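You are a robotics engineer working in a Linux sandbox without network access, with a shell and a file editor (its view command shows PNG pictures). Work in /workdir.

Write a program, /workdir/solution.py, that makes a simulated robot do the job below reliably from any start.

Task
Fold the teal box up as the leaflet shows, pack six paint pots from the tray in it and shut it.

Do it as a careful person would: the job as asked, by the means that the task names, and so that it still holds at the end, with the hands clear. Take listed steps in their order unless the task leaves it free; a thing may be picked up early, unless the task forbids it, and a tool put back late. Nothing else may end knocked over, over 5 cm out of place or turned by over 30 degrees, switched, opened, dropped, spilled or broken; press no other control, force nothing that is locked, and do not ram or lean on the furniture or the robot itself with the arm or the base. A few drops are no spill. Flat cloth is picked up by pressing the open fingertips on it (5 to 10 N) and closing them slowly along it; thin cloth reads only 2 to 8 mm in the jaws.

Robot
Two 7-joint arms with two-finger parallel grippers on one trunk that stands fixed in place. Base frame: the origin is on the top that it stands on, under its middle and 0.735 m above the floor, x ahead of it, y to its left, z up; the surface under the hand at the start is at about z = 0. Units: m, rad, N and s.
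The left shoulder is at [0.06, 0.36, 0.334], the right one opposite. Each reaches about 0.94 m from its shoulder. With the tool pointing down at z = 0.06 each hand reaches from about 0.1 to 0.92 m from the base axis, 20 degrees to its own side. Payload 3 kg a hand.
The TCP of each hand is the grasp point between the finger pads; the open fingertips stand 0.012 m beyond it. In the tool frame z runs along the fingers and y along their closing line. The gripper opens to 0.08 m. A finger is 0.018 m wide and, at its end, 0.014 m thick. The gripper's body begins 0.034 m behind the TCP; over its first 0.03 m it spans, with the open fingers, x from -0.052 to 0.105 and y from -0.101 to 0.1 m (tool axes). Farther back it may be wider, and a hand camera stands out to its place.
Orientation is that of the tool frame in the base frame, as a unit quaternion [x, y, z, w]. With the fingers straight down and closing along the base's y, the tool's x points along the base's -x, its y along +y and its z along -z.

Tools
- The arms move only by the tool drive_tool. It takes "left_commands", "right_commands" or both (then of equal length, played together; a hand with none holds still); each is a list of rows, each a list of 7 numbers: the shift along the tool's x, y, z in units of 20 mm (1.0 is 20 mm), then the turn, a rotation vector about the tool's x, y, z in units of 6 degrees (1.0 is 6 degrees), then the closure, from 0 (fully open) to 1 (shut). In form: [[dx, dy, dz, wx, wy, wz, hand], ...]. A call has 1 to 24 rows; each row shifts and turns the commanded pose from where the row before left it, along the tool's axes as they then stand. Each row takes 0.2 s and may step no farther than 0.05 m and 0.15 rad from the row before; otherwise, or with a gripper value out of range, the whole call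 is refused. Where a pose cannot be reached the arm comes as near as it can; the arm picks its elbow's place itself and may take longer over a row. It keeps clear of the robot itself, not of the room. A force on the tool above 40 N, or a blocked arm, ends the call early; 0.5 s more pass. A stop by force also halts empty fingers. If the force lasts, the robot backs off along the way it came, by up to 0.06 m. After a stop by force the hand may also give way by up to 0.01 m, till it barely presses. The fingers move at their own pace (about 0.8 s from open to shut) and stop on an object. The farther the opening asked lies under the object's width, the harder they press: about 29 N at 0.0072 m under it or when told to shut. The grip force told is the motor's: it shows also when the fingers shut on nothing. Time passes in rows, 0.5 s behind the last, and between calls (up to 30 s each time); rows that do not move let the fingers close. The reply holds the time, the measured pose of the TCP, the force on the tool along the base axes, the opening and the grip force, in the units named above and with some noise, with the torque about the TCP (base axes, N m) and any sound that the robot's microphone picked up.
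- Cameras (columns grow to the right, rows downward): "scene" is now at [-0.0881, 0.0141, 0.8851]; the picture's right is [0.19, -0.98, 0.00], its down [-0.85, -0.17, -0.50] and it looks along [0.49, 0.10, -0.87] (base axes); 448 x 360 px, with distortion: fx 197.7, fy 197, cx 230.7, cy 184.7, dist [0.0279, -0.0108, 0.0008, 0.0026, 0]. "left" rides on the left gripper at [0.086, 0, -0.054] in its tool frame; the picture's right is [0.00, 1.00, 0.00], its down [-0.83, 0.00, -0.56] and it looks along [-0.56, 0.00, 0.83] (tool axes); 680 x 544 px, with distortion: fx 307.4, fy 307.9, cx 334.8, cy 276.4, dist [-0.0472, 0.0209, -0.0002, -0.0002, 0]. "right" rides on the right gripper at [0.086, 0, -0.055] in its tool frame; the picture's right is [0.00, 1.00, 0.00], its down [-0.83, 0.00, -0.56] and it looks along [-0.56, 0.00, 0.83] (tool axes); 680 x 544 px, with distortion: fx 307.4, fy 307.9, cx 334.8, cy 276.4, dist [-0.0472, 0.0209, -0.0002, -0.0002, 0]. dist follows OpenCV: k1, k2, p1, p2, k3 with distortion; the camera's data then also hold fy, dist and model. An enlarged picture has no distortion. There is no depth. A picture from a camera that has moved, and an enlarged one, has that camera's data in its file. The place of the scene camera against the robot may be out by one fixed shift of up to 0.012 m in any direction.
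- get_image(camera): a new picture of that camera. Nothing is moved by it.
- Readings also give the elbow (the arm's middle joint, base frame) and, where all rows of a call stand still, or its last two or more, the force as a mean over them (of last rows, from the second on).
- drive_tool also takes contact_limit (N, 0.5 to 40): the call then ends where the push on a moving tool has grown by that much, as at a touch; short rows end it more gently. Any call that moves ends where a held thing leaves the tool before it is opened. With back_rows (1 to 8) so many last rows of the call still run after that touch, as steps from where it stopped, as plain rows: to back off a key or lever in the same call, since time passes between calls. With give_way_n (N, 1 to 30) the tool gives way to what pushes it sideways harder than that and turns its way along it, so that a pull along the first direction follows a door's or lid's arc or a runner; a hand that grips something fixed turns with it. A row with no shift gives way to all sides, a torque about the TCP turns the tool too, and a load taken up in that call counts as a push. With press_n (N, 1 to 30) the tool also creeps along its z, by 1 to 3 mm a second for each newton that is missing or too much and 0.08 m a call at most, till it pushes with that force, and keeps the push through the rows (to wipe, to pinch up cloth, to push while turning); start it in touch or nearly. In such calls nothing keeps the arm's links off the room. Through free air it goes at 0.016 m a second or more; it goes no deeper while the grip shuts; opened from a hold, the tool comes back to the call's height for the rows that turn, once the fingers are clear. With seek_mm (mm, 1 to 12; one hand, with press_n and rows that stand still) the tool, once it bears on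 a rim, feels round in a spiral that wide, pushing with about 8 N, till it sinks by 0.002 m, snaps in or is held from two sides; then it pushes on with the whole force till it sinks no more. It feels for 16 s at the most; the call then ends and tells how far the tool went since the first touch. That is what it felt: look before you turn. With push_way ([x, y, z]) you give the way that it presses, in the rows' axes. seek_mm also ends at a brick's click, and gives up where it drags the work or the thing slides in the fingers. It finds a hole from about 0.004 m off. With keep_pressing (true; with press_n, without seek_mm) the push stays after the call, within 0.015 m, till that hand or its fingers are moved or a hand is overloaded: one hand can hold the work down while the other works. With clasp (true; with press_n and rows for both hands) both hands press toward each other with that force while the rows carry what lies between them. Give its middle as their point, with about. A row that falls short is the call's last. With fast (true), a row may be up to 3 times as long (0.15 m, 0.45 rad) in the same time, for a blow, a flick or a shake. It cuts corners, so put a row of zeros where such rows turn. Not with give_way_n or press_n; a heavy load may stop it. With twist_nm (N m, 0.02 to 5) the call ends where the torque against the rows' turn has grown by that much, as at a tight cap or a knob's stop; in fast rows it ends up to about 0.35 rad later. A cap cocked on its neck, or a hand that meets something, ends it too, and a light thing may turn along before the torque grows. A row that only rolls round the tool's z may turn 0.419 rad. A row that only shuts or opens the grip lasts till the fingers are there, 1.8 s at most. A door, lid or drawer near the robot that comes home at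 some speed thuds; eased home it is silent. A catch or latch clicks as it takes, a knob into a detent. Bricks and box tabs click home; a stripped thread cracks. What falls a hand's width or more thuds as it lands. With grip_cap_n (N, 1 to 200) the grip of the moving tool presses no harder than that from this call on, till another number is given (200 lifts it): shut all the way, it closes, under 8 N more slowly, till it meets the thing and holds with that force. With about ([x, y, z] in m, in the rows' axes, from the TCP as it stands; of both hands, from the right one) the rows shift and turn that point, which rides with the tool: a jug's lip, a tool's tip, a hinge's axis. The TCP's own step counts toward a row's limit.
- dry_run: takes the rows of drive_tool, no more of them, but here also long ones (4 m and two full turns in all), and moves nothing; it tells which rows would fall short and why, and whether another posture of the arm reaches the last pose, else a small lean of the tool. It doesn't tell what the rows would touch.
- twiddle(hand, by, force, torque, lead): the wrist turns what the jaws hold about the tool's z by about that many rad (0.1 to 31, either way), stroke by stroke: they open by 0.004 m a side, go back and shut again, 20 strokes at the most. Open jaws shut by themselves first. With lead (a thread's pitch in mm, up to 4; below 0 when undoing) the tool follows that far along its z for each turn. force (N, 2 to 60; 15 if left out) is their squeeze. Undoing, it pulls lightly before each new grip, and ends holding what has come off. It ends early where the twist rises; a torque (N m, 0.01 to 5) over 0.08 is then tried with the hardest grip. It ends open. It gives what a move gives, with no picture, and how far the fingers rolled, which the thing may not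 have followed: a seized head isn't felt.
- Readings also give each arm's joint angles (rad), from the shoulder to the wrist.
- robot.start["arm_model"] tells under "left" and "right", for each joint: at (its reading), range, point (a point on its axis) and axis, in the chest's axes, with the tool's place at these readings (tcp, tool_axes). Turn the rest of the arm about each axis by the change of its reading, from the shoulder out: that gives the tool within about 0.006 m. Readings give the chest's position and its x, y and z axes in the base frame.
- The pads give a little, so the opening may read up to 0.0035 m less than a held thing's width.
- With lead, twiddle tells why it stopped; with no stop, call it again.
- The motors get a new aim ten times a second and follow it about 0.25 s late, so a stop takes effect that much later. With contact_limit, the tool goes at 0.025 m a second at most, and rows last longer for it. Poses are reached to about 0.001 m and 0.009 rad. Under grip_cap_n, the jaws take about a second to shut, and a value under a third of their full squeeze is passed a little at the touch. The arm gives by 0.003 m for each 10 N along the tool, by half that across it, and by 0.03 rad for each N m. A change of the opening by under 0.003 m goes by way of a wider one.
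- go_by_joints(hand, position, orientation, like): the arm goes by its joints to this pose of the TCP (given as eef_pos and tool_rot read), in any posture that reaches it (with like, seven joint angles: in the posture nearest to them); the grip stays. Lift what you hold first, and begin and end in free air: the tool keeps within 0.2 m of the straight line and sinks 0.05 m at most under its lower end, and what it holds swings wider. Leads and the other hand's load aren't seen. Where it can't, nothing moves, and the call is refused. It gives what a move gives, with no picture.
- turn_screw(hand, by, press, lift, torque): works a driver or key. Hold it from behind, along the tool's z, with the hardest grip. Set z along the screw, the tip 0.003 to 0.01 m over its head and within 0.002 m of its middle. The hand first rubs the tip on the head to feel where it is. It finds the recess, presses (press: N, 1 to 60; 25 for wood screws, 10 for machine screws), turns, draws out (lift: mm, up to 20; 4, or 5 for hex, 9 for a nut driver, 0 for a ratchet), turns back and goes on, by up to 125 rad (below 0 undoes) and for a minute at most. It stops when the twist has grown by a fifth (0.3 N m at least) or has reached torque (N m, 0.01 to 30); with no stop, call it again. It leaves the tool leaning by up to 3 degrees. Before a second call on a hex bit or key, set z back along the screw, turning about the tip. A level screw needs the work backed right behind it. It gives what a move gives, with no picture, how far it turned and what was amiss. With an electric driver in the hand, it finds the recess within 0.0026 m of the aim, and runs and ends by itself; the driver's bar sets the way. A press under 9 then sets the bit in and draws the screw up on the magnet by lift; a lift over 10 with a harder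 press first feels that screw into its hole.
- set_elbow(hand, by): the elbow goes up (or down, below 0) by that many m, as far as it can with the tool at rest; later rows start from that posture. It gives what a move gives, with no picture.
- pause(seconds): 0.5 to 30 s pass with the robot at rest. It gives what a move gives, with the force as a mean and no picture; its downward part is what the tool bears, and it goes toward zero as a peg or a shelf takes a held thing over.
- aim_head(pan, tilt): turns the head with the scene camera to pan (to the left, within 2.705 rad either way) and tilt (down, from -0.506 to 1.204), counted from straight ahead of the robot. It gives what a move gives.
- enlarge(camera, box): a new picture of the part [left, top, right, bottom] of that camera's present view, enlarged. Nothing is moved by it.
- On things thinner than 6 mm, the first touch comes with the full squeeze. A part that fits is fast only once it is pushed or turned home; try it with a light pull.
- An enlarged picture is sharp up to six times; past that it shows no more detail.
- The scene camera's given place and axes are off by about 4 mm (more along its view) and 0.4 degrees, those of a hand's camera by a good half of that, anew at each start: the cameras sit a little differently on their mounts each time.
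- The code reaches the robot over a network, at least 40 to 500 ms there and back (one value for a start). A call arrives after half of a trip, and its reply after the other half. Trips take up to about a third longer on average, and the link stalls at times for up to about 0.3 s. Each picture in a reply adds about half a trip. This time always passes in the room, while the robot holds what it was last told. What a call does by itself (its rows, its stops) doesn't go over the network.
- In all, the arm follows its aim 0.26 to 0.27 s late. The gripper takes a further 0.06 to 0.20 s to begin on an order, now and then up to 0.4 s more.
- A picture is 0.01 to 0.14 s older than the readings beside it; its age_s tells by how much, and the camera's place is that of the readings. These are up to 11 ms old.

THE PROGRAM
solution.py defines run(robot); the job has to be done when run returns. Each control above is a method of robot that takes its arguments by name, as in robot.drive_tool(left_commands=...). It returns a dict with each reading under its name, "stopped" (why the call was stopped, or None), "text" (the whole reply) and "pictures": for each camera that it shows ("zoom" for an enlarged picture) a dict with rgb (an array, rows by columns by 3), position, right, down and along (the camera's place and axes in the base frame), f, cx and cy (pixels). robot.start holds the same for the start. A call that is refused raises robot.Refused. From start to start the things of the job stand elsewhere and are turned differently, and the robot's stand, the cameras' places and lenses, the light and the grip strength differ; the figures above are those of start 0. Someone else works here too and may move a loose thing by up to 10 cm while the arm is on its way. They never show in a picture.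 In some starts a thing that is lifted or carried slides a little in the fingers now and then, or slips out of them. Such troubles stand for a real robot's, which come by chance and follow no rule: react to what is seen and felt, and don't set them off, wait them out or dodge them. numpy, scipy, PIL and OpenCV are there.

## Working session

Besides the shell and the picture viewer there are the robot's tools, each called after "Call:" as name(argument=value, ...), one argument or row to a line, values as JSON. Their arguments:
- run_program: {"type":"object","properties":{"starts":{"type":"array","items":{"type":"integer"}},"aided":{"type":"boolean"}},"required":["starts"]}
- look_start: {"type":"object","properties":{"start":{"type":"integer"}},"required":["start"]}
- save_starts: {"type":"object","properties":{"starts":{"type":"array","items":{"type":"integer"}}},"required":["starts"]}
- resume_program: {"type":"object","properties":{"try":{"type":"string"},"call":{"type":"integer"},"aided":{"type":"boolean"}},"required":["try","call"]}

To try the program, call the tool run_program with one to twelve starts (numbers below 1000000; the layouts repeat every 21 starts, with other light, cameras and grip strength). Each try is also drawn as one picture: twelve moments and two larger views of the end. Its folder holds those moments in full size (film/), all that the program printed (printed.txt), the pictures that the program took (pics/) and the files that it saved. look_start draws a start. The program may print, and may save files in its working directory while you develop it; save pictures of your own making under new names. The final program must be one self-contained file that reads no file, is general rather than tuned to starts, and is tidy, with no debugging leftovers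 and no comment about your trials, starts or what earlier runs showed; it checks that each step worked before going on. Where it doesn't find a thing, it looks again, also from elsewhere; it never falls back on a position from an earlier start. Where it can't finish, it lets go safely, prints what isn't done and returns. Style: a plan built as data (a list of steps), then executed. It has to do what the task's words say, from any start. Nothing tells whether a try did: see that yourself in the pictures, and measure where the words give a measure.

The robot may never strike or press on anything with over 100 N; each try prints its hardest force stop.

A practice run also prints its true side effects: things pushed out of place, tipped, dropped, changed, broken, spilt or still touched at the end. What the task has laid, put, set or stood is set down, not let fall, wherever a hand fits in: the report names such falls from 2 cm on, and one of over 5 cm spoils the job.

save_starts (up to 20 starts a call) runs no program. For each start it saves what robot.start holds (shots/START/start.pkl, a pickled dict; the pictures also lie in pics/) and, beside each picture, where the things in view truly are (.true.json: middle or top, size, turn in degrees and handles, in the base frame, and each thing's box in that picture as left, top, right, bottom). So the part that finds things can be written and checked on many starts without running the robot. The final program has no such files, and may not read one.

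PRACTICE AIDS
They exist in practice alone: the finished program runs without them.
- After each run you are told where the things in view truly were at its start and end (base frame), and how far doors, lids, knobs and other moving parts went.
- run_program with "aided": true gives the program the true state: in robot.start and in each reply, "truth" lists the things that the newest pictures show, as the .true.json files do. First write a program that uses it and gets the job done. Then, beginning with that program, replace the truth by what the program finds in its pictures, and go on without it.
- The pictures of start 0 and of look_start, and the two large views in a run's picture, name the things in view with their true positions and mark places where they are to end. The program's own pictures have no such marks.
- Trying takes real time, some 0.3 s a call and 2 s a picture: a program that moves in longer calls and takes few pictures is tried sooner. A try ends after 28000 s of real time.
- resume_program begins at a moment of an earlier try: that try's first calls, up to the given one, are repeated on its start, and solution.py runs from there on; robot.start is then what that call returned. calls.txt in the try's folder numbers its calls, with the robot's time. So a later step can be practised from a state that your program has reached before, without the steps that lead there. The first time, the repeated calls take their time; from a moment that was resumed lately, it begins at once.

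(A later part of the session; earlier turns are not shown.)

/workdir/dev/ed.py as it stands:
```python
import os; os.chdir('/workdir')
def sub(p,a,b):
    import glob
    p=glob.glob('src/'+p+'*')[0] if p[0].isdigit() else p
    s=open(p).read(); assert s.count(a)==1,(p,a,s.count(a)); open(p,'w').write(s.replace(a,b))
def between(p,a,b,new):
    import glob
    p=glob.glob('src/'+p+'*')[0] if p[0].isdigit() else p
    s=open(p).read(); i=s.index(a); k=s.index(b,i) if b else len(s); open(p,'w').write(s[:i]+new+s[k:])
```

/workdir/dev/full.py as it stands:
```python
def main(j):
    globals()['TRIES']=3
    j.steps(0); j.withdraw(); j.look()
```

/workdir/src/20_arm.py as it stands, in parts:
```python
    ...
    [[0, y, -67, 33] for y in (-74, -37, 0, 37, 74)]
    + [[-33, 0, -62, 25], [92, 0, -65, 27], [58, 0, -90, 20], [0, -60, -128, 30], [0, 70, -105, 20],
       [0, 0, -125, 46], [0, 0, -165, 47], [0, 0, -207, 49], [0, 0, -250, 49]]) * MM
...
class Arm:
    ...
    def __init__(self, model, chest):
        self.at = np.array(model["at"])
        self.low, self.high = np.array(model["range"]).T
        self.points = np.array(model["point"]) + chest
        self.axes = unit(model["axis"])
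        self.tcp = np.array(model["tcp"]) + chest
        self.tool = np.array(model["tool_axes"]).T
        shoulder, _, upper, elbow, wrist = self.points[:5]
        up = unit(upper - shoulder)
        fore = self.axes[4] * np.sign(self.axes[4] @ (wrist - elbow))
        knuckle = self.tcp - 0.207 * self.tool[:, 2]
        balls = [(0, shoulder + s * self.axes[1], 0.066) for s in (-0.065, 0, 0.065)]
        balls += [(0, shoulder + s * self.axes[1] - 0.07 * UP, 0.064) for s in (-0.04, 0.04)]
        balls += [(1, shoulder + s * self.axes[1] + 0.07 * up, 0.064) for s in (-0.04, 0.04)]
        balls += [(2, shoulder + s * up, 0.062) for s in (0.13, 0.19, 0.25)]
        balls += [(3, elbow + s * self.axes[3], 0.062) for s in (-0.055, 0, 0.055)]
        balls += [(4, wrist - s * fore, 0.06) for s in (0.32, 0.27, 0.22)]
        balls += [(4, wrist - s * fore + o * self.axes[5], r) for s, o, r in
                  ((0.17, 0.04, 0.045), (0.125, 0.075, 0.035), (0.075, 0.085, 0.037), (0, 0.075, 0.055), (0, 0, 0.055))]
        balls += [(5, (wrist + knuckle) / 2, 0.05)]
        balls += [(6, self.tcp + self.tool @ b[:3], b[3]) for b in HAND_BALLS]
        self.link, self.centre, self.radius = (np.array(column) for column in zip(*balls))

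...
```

View /workdir/my/m.jpg

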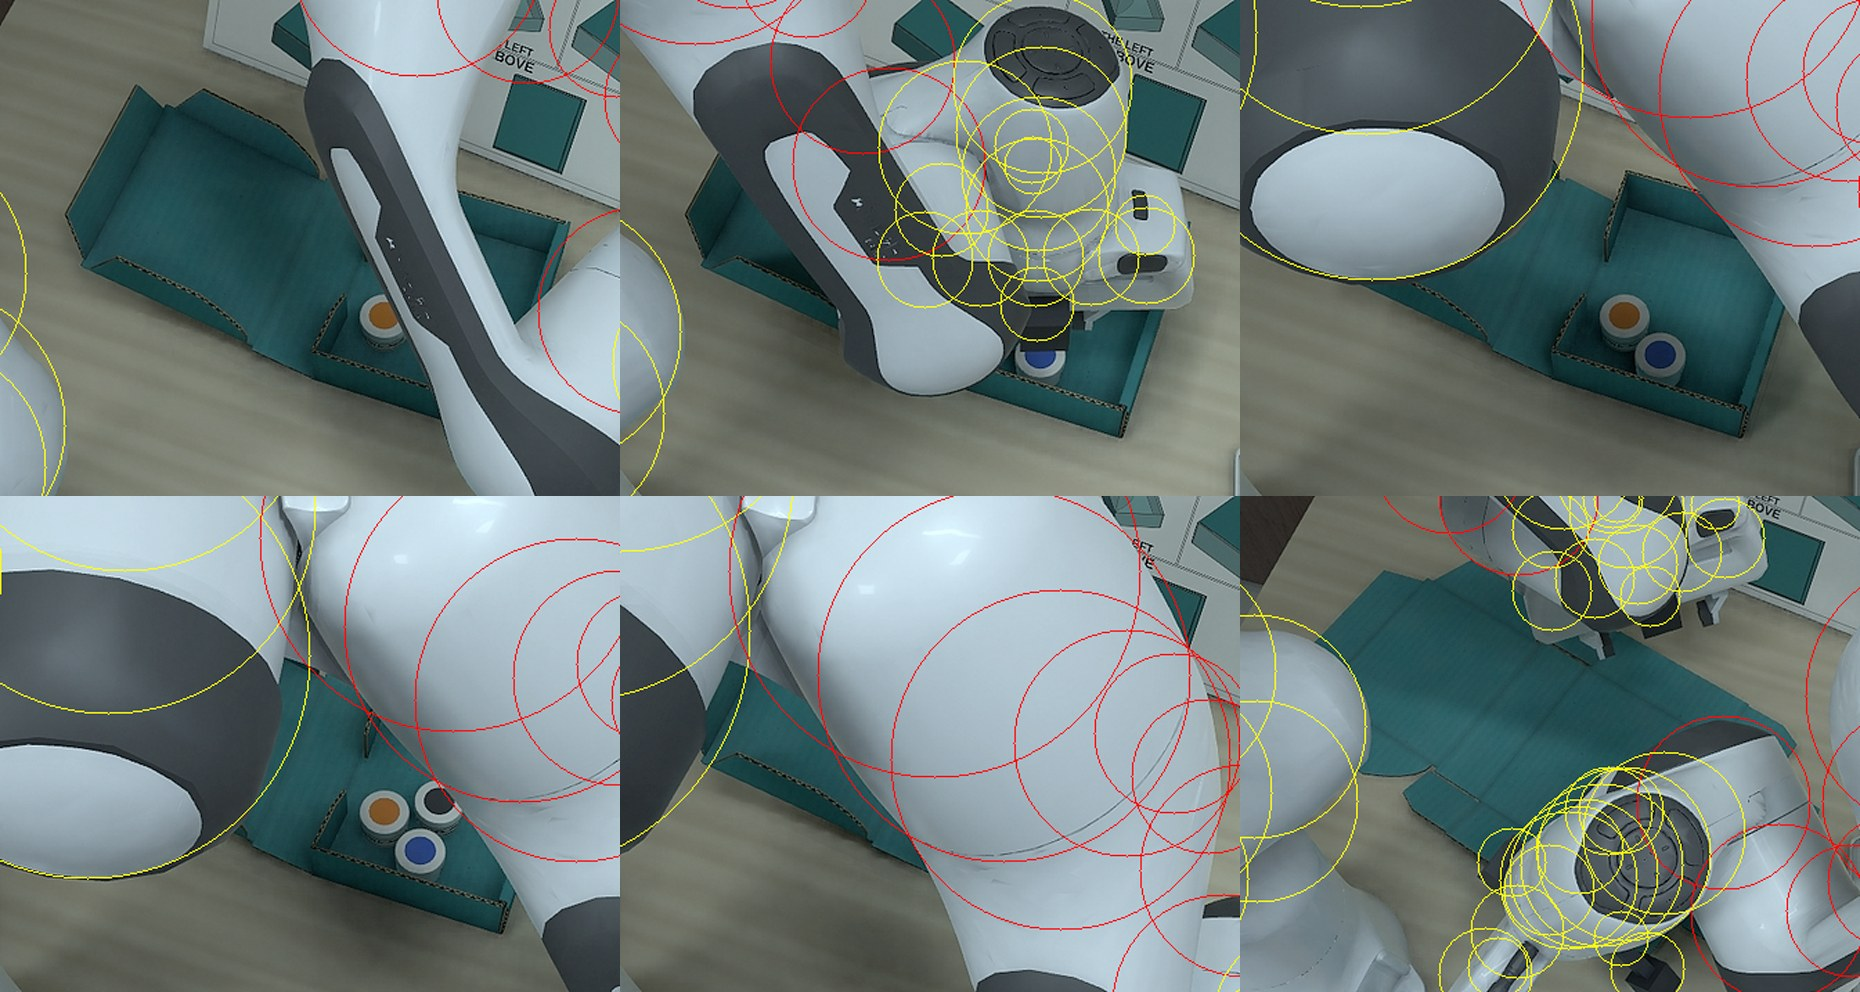

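```bash
cd /workdir && python3 - <<'E'
exec(open('/workdir/dev/ed.py').read())
sub('20',"""        knuckle = self.tcp - 0.207""","""        inward = -np.sign(shoulder[1]) * self.axes[5]           # the arms are mirror images
        knuckle = self.tcp - 0.207""")
sub('20',"o * self.axes[5], r)","o * inward, r)")
sub('20',"(0.125, 0.075, 0.035), (0.075, 0.085, 0.037)","(0.125, 0.07, 0.042), (0.075, 0.078, 0.044)")
sub('20',"[0, 70, -105, 20]","[0, 60, -128, 30]")
E
(python3 dev/mock.py dev/full.py 8 > my/mock8.txt 2>&1 &) ; python3 dev/mock.py dev/full.py 13 > my/mock13.txt 2>&1; cut -c1-170 my/mock13.txt
```

```text
== 0 find the box, the pots and the leaflet t=5 calls 3 cpu 0 [  0.054   0.179 -91.   ]
 r c0.39 p[ 31. 217.] cam12 lean[7. 1.] gap80 
   drag r c0.70 p[54. 84.] cam-7 lean[ 7. -1.] gap80 
   drag r c0.54 p[  20. -100.] cam88 lean[0. 7.] gap80 
   drag== 1 bring the blank within reach of both hands t=73 calls 25 cpu 5 [  0.277   0.198 -14.689]
 l c1.32 p[ 50 -30] cam90 lean[-0. -0.] gap0 
 l c1.35 p[ 50 -30] cam180 lean[-0. -0.] gap0 
 l c1.27 p[ 50 -30] cam-90 lean[-0. -0.] gap0 
 l c1.30 p[ 50 -30] cam-0 lean[-0. -0.] gap0 
 r c0.02 p[ 0 50] cam90 lean[-0. -0.] gap0 
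 r c0.02 p[ 0 50] cam180 lean[-0. -0.] gap0 
 r c0.02 p[ 0 50] cam-90 lean[-0. -0.] gap0 
 r c0.02 p[ 0 50] cam-0 lean[-0. -0.] gap0 
== 2 measure the blank from several sides t=119 calls 41 cpu 6 [  0.277   0.198 -14.689]
 l c0.39 p[43. 21.] cam89 lean[-5. 11.] gap0  r c1.01 p[-156.  -52.] cam-90 lean[ -0. -15.] gap0 
 l c0.37 p[33. 45.] cam53 lean[17. -3.] gap0  r c0.59 p[-145.  -54.] cam90 lean[ -0. -21.] gap0 
== 3 fold up the left side t=172 calls 63 cpu 10 [  0.277   0.198 -14.689]
   BETTER [ 0.296  0.306 -9.802]
 r c0.05 p[ 79. -67.] cam-51 lean[-4.  5.] gap80 
   drag r c0.27 p[ 40. -26.] cam-100 lean[-11. -16.] gap0  l c1.00 p[156.  55.] cam-90 lean[-0. 27.] gap0 
 r c0.06 p[ -24. -103.] cam178 lean[-1.  8.] gap80  l c0.90 p[148.  53.] cam-87 lean[14. 21.] gap0 
== 4 fold up the right side t=246 calls 95 cpu 36 [  0.294   0.297 -10.209]
 l c0.22 p[ 72. 195.] cam88 lean[-1.  6.] gap0  r c0.92 p[ -79. -121.] cam-84 lean[  1. -12.] gap0 
== 5 turn in the left front ear t=275 calls 109 cpu 38 [  0.294   0.297 -10.209]
 l c0.23 p[ 54. 193.] cam4 lean[2. 7.] gap0  r c0.17 p[  79. -119.] cam84 lean[-0. -0.] gap0 
== 6 turn in the right front ear t=303 calls 122 cpu 40 [  0.294   0.297 -10.209]
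 r c0.30 p[   6. -157.] cam-87 lean[  1. -20.] gap80 
   drag== 7 bring the back ears and the front within reach t=325 calls 130 cpu 41 [ 0.335  0.21  -5.911]
 l c0.57 p[ 44. 287.] cam19 lean[28. -9.] gap80  r c0.86 p[-79. 116.] cam84 lean[ -1. -12.] gap0 
== 8 turn in the left back ear t=355 calls 144 cpu 43 [ 0.335  0.21  -5.911]
 r c0.21 p[ -25. -148.] cam-154 lean[ -5. -18.] gap0  l c1.55 p[ 79. 121.] cam-84 lean[-1. 12.] gap0 
LIMIT left [ 0.368 -0.002  0.11   2.951  1.11  -0.033  2.173]
== 9 turn in the right back ear t=386 calls 158 cpu 45 [ 0.335  0.21  -5.911]
 l c0.45 p[31. 87.] cam47 lean[-14.   1.] gap80  r c0.04 p[  -0. -203.] cam180 lean[-0. -0.] gap0 
== 10 lift the edge of the inner wall t=414 calls 171 cpu 47 [ 0.335  0.21  -5.911]
 l c0.87 p[36. 91.] cam-42 lean[-18.   6.] gap80  r c0.36 p[  -0. -189.] cam-90 lean[ -0. -12.] gap0 
== 11 raise the front wall t=438 calls 180 cpu 49 [ 0.335  0.21  -5.911]
 l c1.78 p[ 0. 88.] cam90 lean[-0. 21.] gap42  r c0.06 p[   0. -170.] cam0 lean[-0. -0.] gap36 
== 12 roll the inner wall over the ears and click its tabs in t=468 calls 192 cpu 49 [ 0.335  0.21  -5.911]
 l c0.24 p[ 20. -84.] cam178 lean[18. -1.] gap0 
   carry== 13 bring the lid within reach t=490 calls 203 cpu 50 [  0.198   0.112 -34.93 ]
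   BETTER [0.283 0.085 2.302]
 r c0.28 p[89. 37.] cam-87 lean[-0. -0.] gap0 
   carry r c0.20 p[-44. 138.] cam-168 lean[5. 5.] gap0  l c0.64 p[142. 226.] cam90 lean[-0. 15.] gap0 
   BETTER [0.33  0.163 1.574]
 r c0.00 p[  4. -67.] cam180 lean[-0. -0.] gap0 
   carry r c0.26 p[-39. 179.] cam-139 lean[-11. -11.] gap0  l c0.46 p[135. 227.] cam93 lean[14. 21.] gap0 
== 14 fold up the right wing t=565 calls 242 cpu 135 [0.33  0.163 1.574]
   BETTER [  0.231   0.2   -46.584]
 r c0.11 p[-13. -70.] cam-4 lean[-0. -0.] gap0 
   carry r c0.10 p[ 79. 126.] cam-118 lean[-1. 12.] gap80  l c0.65 p[-142.  230.] cam-90 lean[-0. 27.] gap0 
 r c0.07 p[ 79. 138.] cam-147 lean[-2.  6.] gap80  l c0.63 p[-136.  224.] cam134 lean[-15.  -0.] gap0 
== 15 fold up the left wing t=626 calls 270 cpu 153 [  0.231   0.2   -46.584]
 r c0.44 p[ 58. 119.] cam-108 lean[-23. -11.] gap80  l c0.24 p[-15. 334.] cam-0 lean[-0. -0.] gap0 
 r c0.35 p[-34. 139.] cam-94 lean[ 17. -16.] gap80  l c0.45 p[-20. 327.] cam44 lean[-0. 15.] gap0 
== 16 fold up the flap t=670 calls 289 cpu 159 [  0.231   0.2   -46.584]
 r c0.12 p[ 15. -71.] cam3 lean[-0. -0.] gap0 
   carry== 17 bring the box between the arms t=685 calls 297 cpu 159 [ 0.332  0.125 -5.866]
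 r c0.47 p[ 48. -74.] cam-175 lean[ 8. 14.] gap80  l c0.75 p[-84.  61.] cam90 lean[-0. 15.] gap78 
== 18 crease the left back ear t=710 calls 307 cpu 161 [ 0.332  0.125 -5.866]
   BETTER [  0.273   0.149 -10.157]
 r c0.01 p[-36. -72.] cam-0 lean[-0. -0.] gap0 
   carry r c0.48 p[-97. -42.] cam95 lean[11.  3.] gap80  l c0.60 p[84. 61.] cam90 lean[-0. 15.] gap78 
== 19 crease the right back ear t=754 calls 327 cpu 183 [  0.273   0.149 -10.157]
 r c1.41 p[-41. -66.] cam41 lean[  3. -25.] gap0  l c0.89 p[ 80. 218.] cam90 lean[-0. 22.] gap0 
== 20 raise the back wall t=788 calls 345 cpu 186 [  0.273   0.149 -10.157]
 r c0.26 p[  14. -219.] cam70 lean[-0. -0.] gap38 
== 21 pack pot 1 t=811 calls 357 cpu 188 [  0.273   0.149 -10.157]
 r c1.29 p[ -46. -245.] cam50 lean[6. 8.] gap38 
== 22 pack pot 2 t=829 calls 367 cpu 189 [  0.273   0.149 -10.157]
 r c1.44 p[  47. -278.] cam30 lean[9. 5.] gap38 
== 23 pack pot 3 t=847 calls 377 cpu 190 [  0.273   0.149 -10.157]
 l c1.61 p[-111. -282.] cam-70 lean[ 3. -9.] gap38 
== 24 pack pot 4 t=871 calls 389 cpu 191 [  0.273   0.149 -10.157]
 l c1.78 p[ -23. -309.] cam170 lean[-10.   2.] gap38 
== 25 pack pot 5 t=895 calls 400 cpu 193 [  0.273   0.149 -10.157]
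 l c0.90 p[ -82. -340.] cam90 lean[-0. -0.] gap38 
== 26 pack pot 6 t=913 calls 409 cpu 193 [  0.273   0.149 -10.157]
   BETTER [  0.314   0.203 -28.431]
 x x r c0.71 p[  1. -68.] cam-2 lean[-0. -0.] gap0 
   carry r c1.98 p[86. 28.] cam89 lean[ -0. -18.] gap0 
   carry r c1.61 p[-75. -86.] cam-158 lean[-42. -10.] gap0  l c0.82 p[ 40. 235.] cam-0 lean[-0. 44.] gap80 NO ROUTE
 r c1.96 p[-75. -86.] cam-158 lean[-42. -10.] gap0  l c0.83 p[ 40. 235.] cam-0 lean[-0. 44.] gap80 NO ROUTE
   BETTER [  0.323   0.204 -19.662]
 r c0.41 p[-83.  -4.] cam91 lean[  0. -18.] gap0 
   carry r c1.71 p[-79. -86.] cam-168 lean[-41.  -2.] gap0  l c0.95 p[ 40. 235.] cam-0 lean[-0. 44.] gap80 NO ROUTE
 r c1.71 p[-79. -86.] cam-168 lean[-41.  -2.] gap0  l c0.97 p[ 40. 235.] cam-0 lean[-0. 44.] gap80 NO ROUTE
 r c1.88 p[-76. -86.] cam-161 lean[-32.  -6.] gap0  l c1.45 p[ 42. 235.] cam-8 lean[10. 43.] gap80 NO ROUTE
Traceback (most recent call last):
  File "/workdir/dev/mock.py", line 61, in <module>
    main(j)
    ~~~~^^^
  File "<string>", line 3, in main
  File "/workdir/dev/mock.py", line 39, in steps
    for k,st in list(enumerate(PLAN))[a:b]: getattr(s,st.action)(*st.args); s.mark('%d %s'%(k,st.title))
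                                            ~~~~~~~~~~~~~~~~~~~~^^^^^^^^^^
  File "/workdir/src/80_job.py", line 362, in shut
    hand, (down, over, tuck, shut, leave) = self.ready(shut_paths(self.box), steady_paths(self.rng), BRACE_FORCE)
                                            ~~~~~~~~~~^^^^^^^^^^^^^^^^^^^^^^^^^^^^^^^^^^^^^^^^^^^^^^^^^^^^^^^^^^^
  File "/workdir/src/80_job.py", line 141, in ready
    raise Failed("it is out of the arms' reach")
Failed: it is out of the arms' reach
```

```bash
cd /workdir; grep -l dry_run dev/*.py; tail -22 my/mock8.txt | cut -c1-170; grep -c BETTER my/mock8.txt
```

```text
dev/e1.py
dev/e7.py
dev/e8.py
dev/harness.py
dev/mock.py
 r c0.13 p[ 42. -62.] cam3 lean[-0. -0.] gap0 
   carry== 17 bring the box between the arms t=632 calls 275 cpu 60 [ 0.37  0.12 -2.  ]
 r c0.75 p[ 11. -74.] cam-12 lean[19. 16.] gap80  l c0.70 p[-84.  64.] cam-90 lean[-0. 27.] gap78 
== 18 crease the left back ear t=654 calls 286 cpu 61 [ 0.37  0.12 -2.  ]
 r c0.38 p[-65. -21.] cam-85 lean[ 11. -12.] gap80  l c0.63 p[84. 61.] cam90 lean[-0. 15.] gap78 
== 19 crease the right back ear t=677 calls 295 cpu 63 [ 0.37  0.12 -2.  ]
 r c1.20 p[-67. -50.] cam-121 lean[  3. -24.] gap80  l c0.32 p[ 80. 218.] cam90 lean[-0. 29.] gap0 
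== 20 raise the back wall t=701 calls 308 cpu 65 [ 0.37  0.12 -2.  ]
 r c0.27 p[ -91. -207.] cam70 lean[-0. -0.] gap38 
== 21 pack pot 1 t=724 calls 319 cpu 66 [ 0.37  0.12 -2.  ]
 l c1.09 p[-156. -224.] cam10 lean[10.  2.] gap38 
== 22 pack pot 2 t=746 calls 330 cpu 67 [ 0.37  0.12 -2.  ]
 l c0.17 p[ -75. -274.] cam-50 lean[-0. -0.] gap38 
== 23 pack pot 3 t=764 calls 340 cpu 68 [ 0.37  0.12 -2.  ]
 l c0.27 p[-143. -290.] cam90 lean[-0. -0.] gap38 
== 24 pack pot 4 t=784 calls 350 cpu 69 [ 0.37  0.12 -2.  ]
 l c0.32 p[-227. -241.] cam-10 lean[-0. -0.] gap38 
== 25 pack pot 5 t=804 calls 360 cpu 70 [ 0.37  0.12 -2.  ]
 l c0.78 p[-211. -308.] cam90 lean[-0. -0.] gap38 
== 26 pack pot 6 t=823 calls 370 cpu 71 [ 0.37  0.12 -2.  ]
 r c1.31 p[-79. -87.] cam7 lean[-44.  -1.] gap0  l c1.47 p[ 42. 235.] cam-8 lean[10. 43.] gap80 
== 27 shut the lid t=867 calls 393 cpu 75 [ 0.37  0.12 -2.  ]
0
```

```bash
cd /workdir && cat src/70_moves.py
```

```text
# ---------------------------------------------------------------- the ways to make each move

AS_IT_IS = [{}]
HOVER = 85                      # height of the fingertips between moves
SKIM = 0.7                      # their height over the table when they catch a flat edge
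DRAG_SPEED = 0.01               # m/s at which flat card slides without chattering
EAR_TURN = 143                  # degrees to which pinching jaws can turn an ear
POT_GRASP = 12                  # how far they reach down a pot
POT_RELEASE = 45                # the gap to which they open inside the box
POT_CARRY = 95                  # height of a pot's lid on its way into the box
PACKING = [(-27, 39, 160), (-51, 2, 110), (-6, 1, 46), (-30, -36, 167), (40, 19, 120), (30, -24, 15)]


def spring_back(degrees):
    """Where a crease comes to rest after it was folded so far."""
    return max(0.0, 0.6 * (degrees - 15))


def above(p, height=HOVER + TIP):
    return np.array([p[0], p[1], height])


def lean_cost(lean):
    return 0.5 * (length(lean) / 30) ** 2


def hold_paths(area, states, rng, height=CARD, count=1500):
    """A fingertip presses somewhere on a rectangle of level card, clear of the panels in all the given states."""
    paths = []
    for _ in range(count):
        spot = np.append(rng.uniform(*area), height)
        lean = heading(rng.uniform(0, 360)) * rng.uniform(0, 32)
        R = pointing_down(rng.uniform(0, 360), lean)
        gap = WIDE_OPEN if abs(R[2, 1]) > 0.1 and rng.random() < 0.5 else 0
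        p = spot - fingertip(R, -UP, gap)
        down = [Way(above(p, p[2] + HOVER), R, gap, folds=AS_IT_IS), Way(p + 30 * UP, R, gap, folds=AS_IT_IS),
                Way(p + 10 * UP, R, gap), Way(p + 3 * UP, R, gap, 0.02)]
        paths.append(Path([down, [Way(p, R, gap, folds=states)]], lean_cost(lean), False))
    return paths


def view_paths(closing):
    """The hand hovers high over the blank, turned to about a given bearing, for its camera's sake."""
    return [Path([[Way(np.array([x, y, 190]), pointing_down(closing + skew), folds=AS_IT_IS)]], np.hypot(x, y - 50) / 100 + abs(skew) / 50)
            for x, y, skew in itertools.product((-50, 0, 50), (-30, 10, 50, 90), (-20, 0, 20))]


def brace_paths(box):
    """The two fingertips come down on the two back ears and close, which draws both sides upright."""
    paths = []
    y = 73.2 + 45 * np.cos(np.radians(np.mean([box.folds[side + " back ear"] for side in HANDS])))
    for half, lean in itertools.product((0, 180), (0, 8, 15, 22, 30)):
        R = pointing_down(half, lean * Y)

        def at(z, gap, **more):
            return Way(np.array([0, y, z]) - TIP * R[:, 2], R, gap, **more)

        down = [at(HOVER, 80, folds=AS_IT_IS), at(63, 80)] + [at(z, gap, speed=0.012) for z, gap in np.linspace((54, 80), (41, 42), 10)]
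        paths.append(Path([down, [at(43, 42, folds=AS_IT_IS)]], lean_cost(2 * lean * Y)))
    return paths


def on_arc(panel, angle, radius, along, under):
    """A point at a radius from a flat-lying hinge, so far under the middle plane of the panel folded by angle."""
    R = turn(np.cross(panel.out, UP), angle)
    return panel.hinge + along * np.cross(panel.out, UP) + R @ (radius * panel.out - under * UP)


def facing(panel, skews, side_leans, out_leans):
    """Tool axes whose closing line points about across a hinge, each with its cost."""
    for half, skew, side, out in itertools.product((0, 180), skews, side_leans, out_leans):
        lean = side * np.cross(panel.out, UP) + out * panel.out
        yield pointing_down(bearing(panel.out) + half + skew, lean), lean_cost(lean) + 0.2 * bool(skew)


def places_along(name):
    return (-55, -25, 0, 25, 55) if "side" in name else (-15, 0, 15)


def pry_paths(name, to=65, bite=8):
    """A fingertip bites the free edge of a flat panel and leads it up around its hinge."""
    panel, paths = PANELS[name], []
    for (R, cost), along in itertools.product(facing(panel, (0,), (0, -15, 15, -28, 28), (0,)), places_along(name)):
        edge = fingertip(R, -panel.out - 0.5 * UP)
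        under = CARD / 2 - SKIM - edge[2] + fingertip(R, -UP)[2]
        low, free = (on_arc(panel, a, panel.reach + r, along, under) - edge for a, r in ((0, 7), (to - 15, 12)))
        down = [Way(above(low), R, folds=AS_IT_IS), Way(low + 10 * UP, R), Way(low + 3.5 * UP, R, 0, 0.02)]
        lift = [Way(on_arc(panel, a, panel.reach - bite, along, under) - edge, R, 0, 0.04 if a else 0.012,
                    [{name: a}] if a == to else None) for a in np.linspace(0, to, 10)]
        leave = [Way(free, R, 0, 0.05), Way(above(free), R, folds=AS_IT_IS)]
        paths.append(Path([down, [Way(low, R, 0, 0.005, AS_IT_IS)], lift[:1], lift[1:], leave], cost + (along / 80) ** 2))
    return paths


def sweep_paths(box, name, to):
    """A fingertip gets behind a half-raised panel, folds it well past upright and lets it come back."""
    panel, start, paths = PANELS[name], box.folds[name], []
    for (R, cost), along in itertools.product(facing(panel, (0, 45, 90, 135), (0, -22, 22), (0, 15)), places_along(name)):
        edge = fingertip(R, -panel.out - UP)

        def at(angle):
            if angle < 90:
                return on_arc(panel, angle, panel.reach, along, CARD / 2) - 10 * UP - edge
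            return on_arc(panel, angle, panel.reach - 10, along, CARD / 2) - edge

        first, last = at(start) + 14 * panel.out, at(spring_back(to) - 12)
        down = [Way(above(first), R, folds=AS_IT_IS), Way(first, R, folds=AS_IT_IS)]
        fold = [Way(at(a), R, 0, 0.05 if i < 11 else 0.015, [{name: a}] if i in (6, 12) else None)
                for i, a in enumerate(np.linspace(start, to, 13))]
        back = [Way(at(a), R, 0, 0.06) for a in np.linspace(to, spring_back(to) - 12, 6)[1:]]
        paths.append(Path([down, fold, back, [Way(above(last + 10 * panel.out), R)]], cost))
    return paths


def ear_paths(box, name, to=EAR_TURN):
    """The jaws pinch an upright ear from above and turn it around its hinge."""
    panel, paths = PANELS[name], []
    start, rest = box.folds.get(name, 0), spring_back(to)
    for half, lean in itertools.product((0, 180), (0, -12, 12)):
        def at(angle, gap, height=28, **more):
            R = turn(UP, angle * np.sign(panel.hinge[0] * panel.hinge[1]))
            tool = R @ pointing_down(half, lean * panel.out)
            return Way(above(panel.hinge + 46 * R @ panel.out, height) - TIP * tool[:, 2], tool, gap, **more)

        down = [at(start, 56, HOVER, folds=AS_IT_IS), at(start, 56, folds=AS_IT_IS)]
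        fold = [at(a, 0, folds=[{name: a}] if i % 4 == 3 else None) for i, a in enumerate(np.linspace(start, to, 25)[1:])]
        back = [at(a, 0) for a in np.linspace(to, rest, 11)[1:]]
        paths.append(Path([down, fold + back, [at(rest, 24, HOVER, folds=[{name: rest}])]], lean_cost(lean * X)))
    return paths


def clamp_paths(name):
    """The open jaws straddle a side and clamp its back ear flat against it, so that the ear stays in for good."""
    paths = []
    for half, lean in itertools.product((0, 180), (0, -15, 15, -28, 28)):
        R = pointing_down(half, lean * Y)

        def at(y, gap, z=30, **more):
            return Way(np.array([PANELS[name].hinge[0], y, z]) - TIP * R[:, 2], R, gap, **more)

        down = [at(110, 78, z, folds=AS_IT_IS) for z in (HOVER, 30)]
        fold = [at(y, gap, speed=0.05) for y, gap in ((58, 78), (52, 66), (47, 54), (43, 42), (40, 30), (38, 20), (38, 11))]
        fold[-1] = fold[-1]._replace(folds=[{name: 170}])
        paths.append(Path([down, fold, fold[-2::-1] + [at(88, 78), at(88, 78, HOVER, folds=AS_IT_IS)]], lean_cost(lean * Y)))
    return paths


def rolled(*degrees):
    return dict(zip(("front wall", "wall top", "inner wall"), degrees))


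FRONT_UP = [    # leading edge of the fingertip (y, z) and the folds of the front's three creases
    (-180, 12, (0, 0, 25)), (-163, 38, (6, 6, 40)), (-138, 61, (20, 10, 50)), (-118, 70, (30, 10, 58)),
    (-100, 77, (45, 10, 58)), (-77, 80, (62, 10, 58)), (-55, 78, (78, 10, 58)), (-37, 73, (91, 10, 58))]
ROLL_OVER = [   # tip of the inner finger's pad (y, z), gap between the pads and the folds
    (-152, 66, 36, (31, 0, 42)), (-114, 80, 36, (51, 4, 58)), (-72, 80, 36, (75, 8, 66)), (-54, 70, 36, (88, 9, 72)),
    (-46, 58, 40, (91, 11, 82)), (-46, 48, 40, (91, 13, 100)), (-50, 42, 34, (91, 16, 110)), (-60, 42, 21, (91, 22, 118)),
    (-72, 42, 0, (91, 35, 124))]


def front_paths():
    """A fingertip gets behind the raised inner wall and pushes the whole front up against the ears."""
    paths = []
    for (R, cost), x in itertools.product(facing(PANELS["front wall"], (0, 90), (0, -15, 15), (0, 12, 24)), (-15, 0, 15)):
        def at(y, z, **more):
            return Way(np.array([x, y, z]) - fingertip(R, Y - UP), R, **more)

        down = [at(-196, z, folds=AS_IT_IS) for z in (HOVER, 10)]
        push = [at(y, z, speed=0.05, folds=[rolled(*folds)] if i % 2 else None) for i, (y, z, folds) in enumerate(FRONT_UP)]
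        paths.append(Path([down, push, [at(-70, 84, speed=0.07), at(-140, 84, speed=0.07), at(-150, 115, folds=AS_IT_IS)]], cost))
    return paths


def roll_paths():
    """One finger pushes the inner wall over the ears and down, while the other backs the front wall."""
    paths = []
    for (R, cost), x in itertools.product(facing(PANELS["front wall"], (0,), (0,), (0,)), (-12, 0, 12)):
        def at(y, z, gap, **more):
            return Way(np.array([x, y - gap / 2, z]) - TIP * R[:, 2], R, gap, **more)

        down = [at(-185, z, 36, folds=AS_IT_IS) for z in (110, 56)]
        over = [at(y, z, gap, speed=0.04 if i < 3 else 0.02, folds=None if i % 3 else [rolled(*folds)])
                for i, (y, z, gap, folds) in enumerate(ROLL_OVER)]
        paths.append(Path([down, over, [at(-55, HOVER, 36, folds=[rolled(90, 88, 92)])]], cost + abs(x) / 100))
    return paths


def raise_paths(to=68):
    """The jaws pinch a standing wing and swing the lid up around the foot of the back wall."""
    paths, hinge = [], PANELS["back wall"].hinge
    for x, y, half, lean in itertools.product((-79.5, 79.5), (200, 220), (0, 180), (26, 34, 42)):
        tool = pointing_down(half, lean * Y)

        def at(angle, gap, back=0, **more):
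            R = turn(X, angle)
            return Way(hinge + R @ ((x, y, 33) - back * tool[:, 2] - hinge), R @ tool, gap, 0.08, **more)

        rest = spring_back(to)
        down = [at(0, 40, back, folds=AS_IT_IS) for back in (70, 0)]
        up = [at(a, 0, folds=[{"back wall": a}] if i % 6 == 5 else None) for i, a in enumerate(np.linspace(0, to, 19)[1:])]
        back = [at(a, 0) for a in np.linspace(to, rest, 9)[1:]]
        paths.append(Path([down, up + back, [at(rest, 30, 70, folds=[{"back wall": rest}])]], abs(lean - 34) / 40))
    return paths


# Swing of the lid from flat (0) to shut (180), the rear fingertip's distance from its end, lean, gap and the flap's fold.
LID_OVER = [(20, 7, 50, 80, 59), (50, 17, 47, 80, 59), (65, 24, 42, 80, 59), (80, 28, 34, 80, 59), (92, 30, 27, 80, 59),
            (104, 30, 20, 80, 59), (116, 30, 15, 80, 59), (128, 30, 12, 80, 59), (142, 30, 9, 80, 59), (156, 30, 6, 80, 59)]
FLAP_IN = [(156, 40, 6, 64, 59), (156, 40, -2, 64, 59), (156, 39, -7, 58, 72), (157, 38, -11, 51, 85),
           (157, 37, -14, 42, 98), (158, 36, -16, 33, 112), (162, 36, -20, 33, 112), (166, 35, -23, 33, 110)]
LID_DOWN = [(168, 33, -10, 56, 100), (172, 33, 0, 56, 97), (176, 33, 4, 56, 94), (179.5, 33, 4, 56, 90)]


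def lid_folds(swing, flap):
    """How a swing of the lid is shared between its two creases."""
    back = np.interp(swing, (0, 30, 85, 115, 180), (0, 30, 76, 89, 90))
    return {"back wall": back, "lid": swing - back, "lid flap": flap}


def steady_paths(rng, count=1200):
    """A fingertip presses on an end of the front wall, from outside so that the lid and its flap can come down."""
    paths, states = [], [lid_folds(row[0], row[-1]) for row in FLAP_IN[1::2]]
    for _ in range(count):
        side = rng.choice((-1, 1))
        lean = heading(side * rng.uniform(20, 90) - 90) * rng.uniform(20, 55)
        R = pointing_down(rng.uniform(0, 360), lean)
        p = np.array([side * 78, RIM_Y, RIM_HEIGHT]) - fingertip(R, -UP)
        down = [Way(p + 60 * UP, R, folds=AS_IT_IS), Way(p + 10 * UP, R), Way(p + 3 * UP, R, 0, 0.02)]
        paths.append(Path([down, [Way(p + 7 * UP, R, folds=states)]], lean_cost(lean / 2), False))
    return paths


def shut_paths(box):
    """The rear finger pushes the lid over and down, and the front finger tucks the flap in behind the front wall."""
    paths, start = [], box.folds["back wall"] + box.folds.get("lid", 0)
    swings = np.linspace(start, LID_OVER[-1][0], 13)
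    rows = np.column_stack([swings] + [np.interp(swings, *np.array(LID_OVER).T[[0, k]]) for k in range(1, 5)])
    for x, half, side in itertools.product((-40, -20, 0, 20, 40), (90, 270), (0, -10, 10, -20, 20)):
        def at(swing, back, lean, gap, flap, off=(0, 0, 0), speed=0.07, checked=False):
            R, t = Box(0, 0, 0, lid_folds(swing, flap)).frames()["lid"]
            tool = turn(X, -lean) @ pointing_down(half, side * X)
            along = R @ Y if swing > 90 - lean else turn(X, -lean) @ UP
            tip = R @ (x, 270.5, 0) + t - back * along + off
            p = tip - TIP * tool[:, 2] - gap / 2 * tool[:, 1] * np.sign(tool[1, 1])
            return Way(p, tool, gap, speed, [lid_folds(swing, flap)] if checked else None)

        down = [at(*rows[0], off=off, checked=True) for off in ((0, 40, 80), (0, 30, 10), (0, 8, -4))]
        over = [at(*row, checked=i % 4 == 0) for i, row in enumerate(rows)]
        tuck, shut = ([at(*row, speed=0.02, checked=row is table[-1]) for row in table] for table in (FLAP_IN, LID_DOWN))
        leave = [at(*LID_DOWN[-1], off=(0, 0, 60), checked=True)]
        paths.append(Path([down, over, tuck, shut, leave], lean_cost(2 * side * X) + abs(x) / 200))
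    return paths


def next_spot(packed, rng):
    """Where the next pot goes and the jaws' bearing there, in the roomiest packing of all that are still to come."""
    jaws, tips = corners(finger_blocks(POT_RELEASE)) * (1, 1, 0), finger_blocks(POT_RELEASE)[[0, 3]]

    def gaps(spots):
        places, found = [np.append(place[:2], 0) for place in packed], []
        for x, y, closing in spots.reshape(-1, 3):
            place, R = np.array([x, y, 0]), turn(UP, closing - 90)
            others = np.reshape(places, (-1, 3)) - place
            found += [INSIDE - abs(place + jaws @ R.T).max(0)[:2], INSIDE - POT_RADIUS - 8 - abs(place[:2]),
                      length(others) - 2 * POT_RADIUS - 1, *(block_distance(others @ R, *tip) - POT_RADIUS for tip in tips)]
            places.append(place)
        return np.concatenate(found)

    def improved(spots):
        return optimize.minimize(lambda v: -v[-1], np.append(spots, 0), method="SLSQP", options={"maxiter": 30, "ftol": 0.01},
                                 constraints={"type": "ineq", "fun": lambda v: gaps(v[:-1]) - v[-1]}).x[:-1]

    best = improved(PACKING[len(packed):])
    for _ in range(15):
        if gaps(best).min() < 2:
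            guess = rng.uniform((-50, -38, 0), (50, 38, 180), (POTS - len(packed), 3))
            best = max(best, improved(guess), key=lambda spots: gaps(spots).min())
    return best[:3]


def pot_paths(lid, goal, bearings, leans=(0, -10, 10)):
    """The jaws take a pot by its lid, lift it just over the walls and set it down, turned to one of some bearings."""
    paths = []
    for take, put, lean, gap in itertools.product(range(0, 360, 20), bearings, leans, (60, 48)):
        def at(top, closing, gap, speed=0.12, folds=AS_IT_IS):
            R = pointing_down(closing) @ turn(Y, lean)
            return Way(top - (POT_GRASP + 8) * UP - (TIP + 8) * R[:, 2], R, gap, speed, folds)

        start, end, twist = above(lid, POT_CARRY), above(goal, POT_CARRY), wrap(put - take)
        across = [at(start + s * (end - start), take + s * twist, 2 * POT_RADIUS) for s in (0, 0.33, 0.67, 1)]
        paths.append(Path([[at(start, take, gap), at(lid, take, gap, 0.06)],
                           across + [at(goal + 10 * UP, put, 2 * POT_RADIUS, 0.06, None)],
                           [at(goal, put, POT_RELEASE, 0.01)], [at(end, put, POT_RELEASE, folds=None)]],
                          abs(lean) / 20 + abs(twist) / 400 + (60 - gap) / 12, False))
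    return paths


def taken_along(boxes, way):
    """A tool pose that goes along with the box to each of its later places, in the frame of the first."""
    return [way._replace(p=boxes[0].local(box.world(way.p)), R=boxes[0].axes.T @ box.axes @ way.R) for box in boxes[1:]]


def drag_paths(boxes, rng, count=500):
    """Both open fingertips press on flat card and take it through a series of places.

    The table rubs at the corners of the panel pressed on, so the card turns along best under tips near those.
    """
    first, last = boxes[0], boxes[-1]
    flat = [PANELS[name].outline[:, :2] for name, (R, _) in first.frames().items() if R[2, 2] > 0.999 and len(PANELS[name].outline) == 4]
    low, high = np.array([np.sort(outline, axis=0)[1:3] for outline in flat]).swapaxes(0, 1)
    twist, paths = np.radians(abs(last.place[2] - first.place[2])), []
    while len(paths) < count:
        R, p = pointing_down(rng.uniform(0, 360)), np.append(rng.uniform(low.min(0), high.max(0)), CARD)
        tips = p + np.outer((-1, 1), R[:, 1]) * (WIDE_OPEN + FINGER_THICKNESS) / 2
        inside = np.minimum(tips[:, None, :2] - low, high - tips[:, None, :2]).min(2)
        if inside.max(1).min() < 12:
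            continue
        on = inside.argmax(1)
        spread = ((tips[:, :2] - low[on]) * (high[on] - tips[:, :2])).sum(1) * twist ** 2
        slip = np.mean(spread / (spread + (length(last.world(tips) - first.world(tips)) / MM) ** 2 + 1))
        lean = rng.choice((-7, 7, -20, 20))
        R = R @ turn(Y, lean)
        p = p - fingertip(R, -UP)
        down = [Way(above(p), R, WIDE_OPEN, folds=AS_IT_IS), Way(p + 10 * UP, R, WIDE_OPEN),
                Way(p + 3 * UP, R, WIDE_OPEN, 0.02, AS_IT_IS)]
        along = taken_along(boxes, Way(p, R, WIDE_OPEN, DRAG_SPEED, AS_IT_IS))
        paths.append(Path([down, along, taken_along(boxes, down[0])[-1:]], 5 * slip + lean_cost(lean * X), False))
    return paths


def carry_paths(boxes):
    """The jaws pinch a standing wall and slide the box through a series of places."""
    first, paths = boxes[0], []
    walls = [PANELS[name] for name in ("left side", "right side") if first.folds.get(name, 0) > 55]
    if first.folds.get("wall top", 0) > 70:
        walls.append(PANELS["front wall"]._replace(hinge=-73.2 * Y))
    for wall, along in itertools.product(walls, (-30, 0, 30)):
        for R, cost in facing(wall, (0,), (0, -18, 18), (0,)):
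            p = above(wall.hinge + along * np.cross(wall.out, UP), 28) - TIP * R[:, 2]
            down = [Way(q, R, 56, folds=AS_IT_IS) for q in (above(p), p)]
            slide = taken_along(boxes, Way(p, R, 0, 0.07, AS_IT_IS))
            paths.append(Path([down, slide, taken_along(boxes, Way(above(p), R, 40, folds=AS_IT_IS))[-1:]], cost))
    return paths
```

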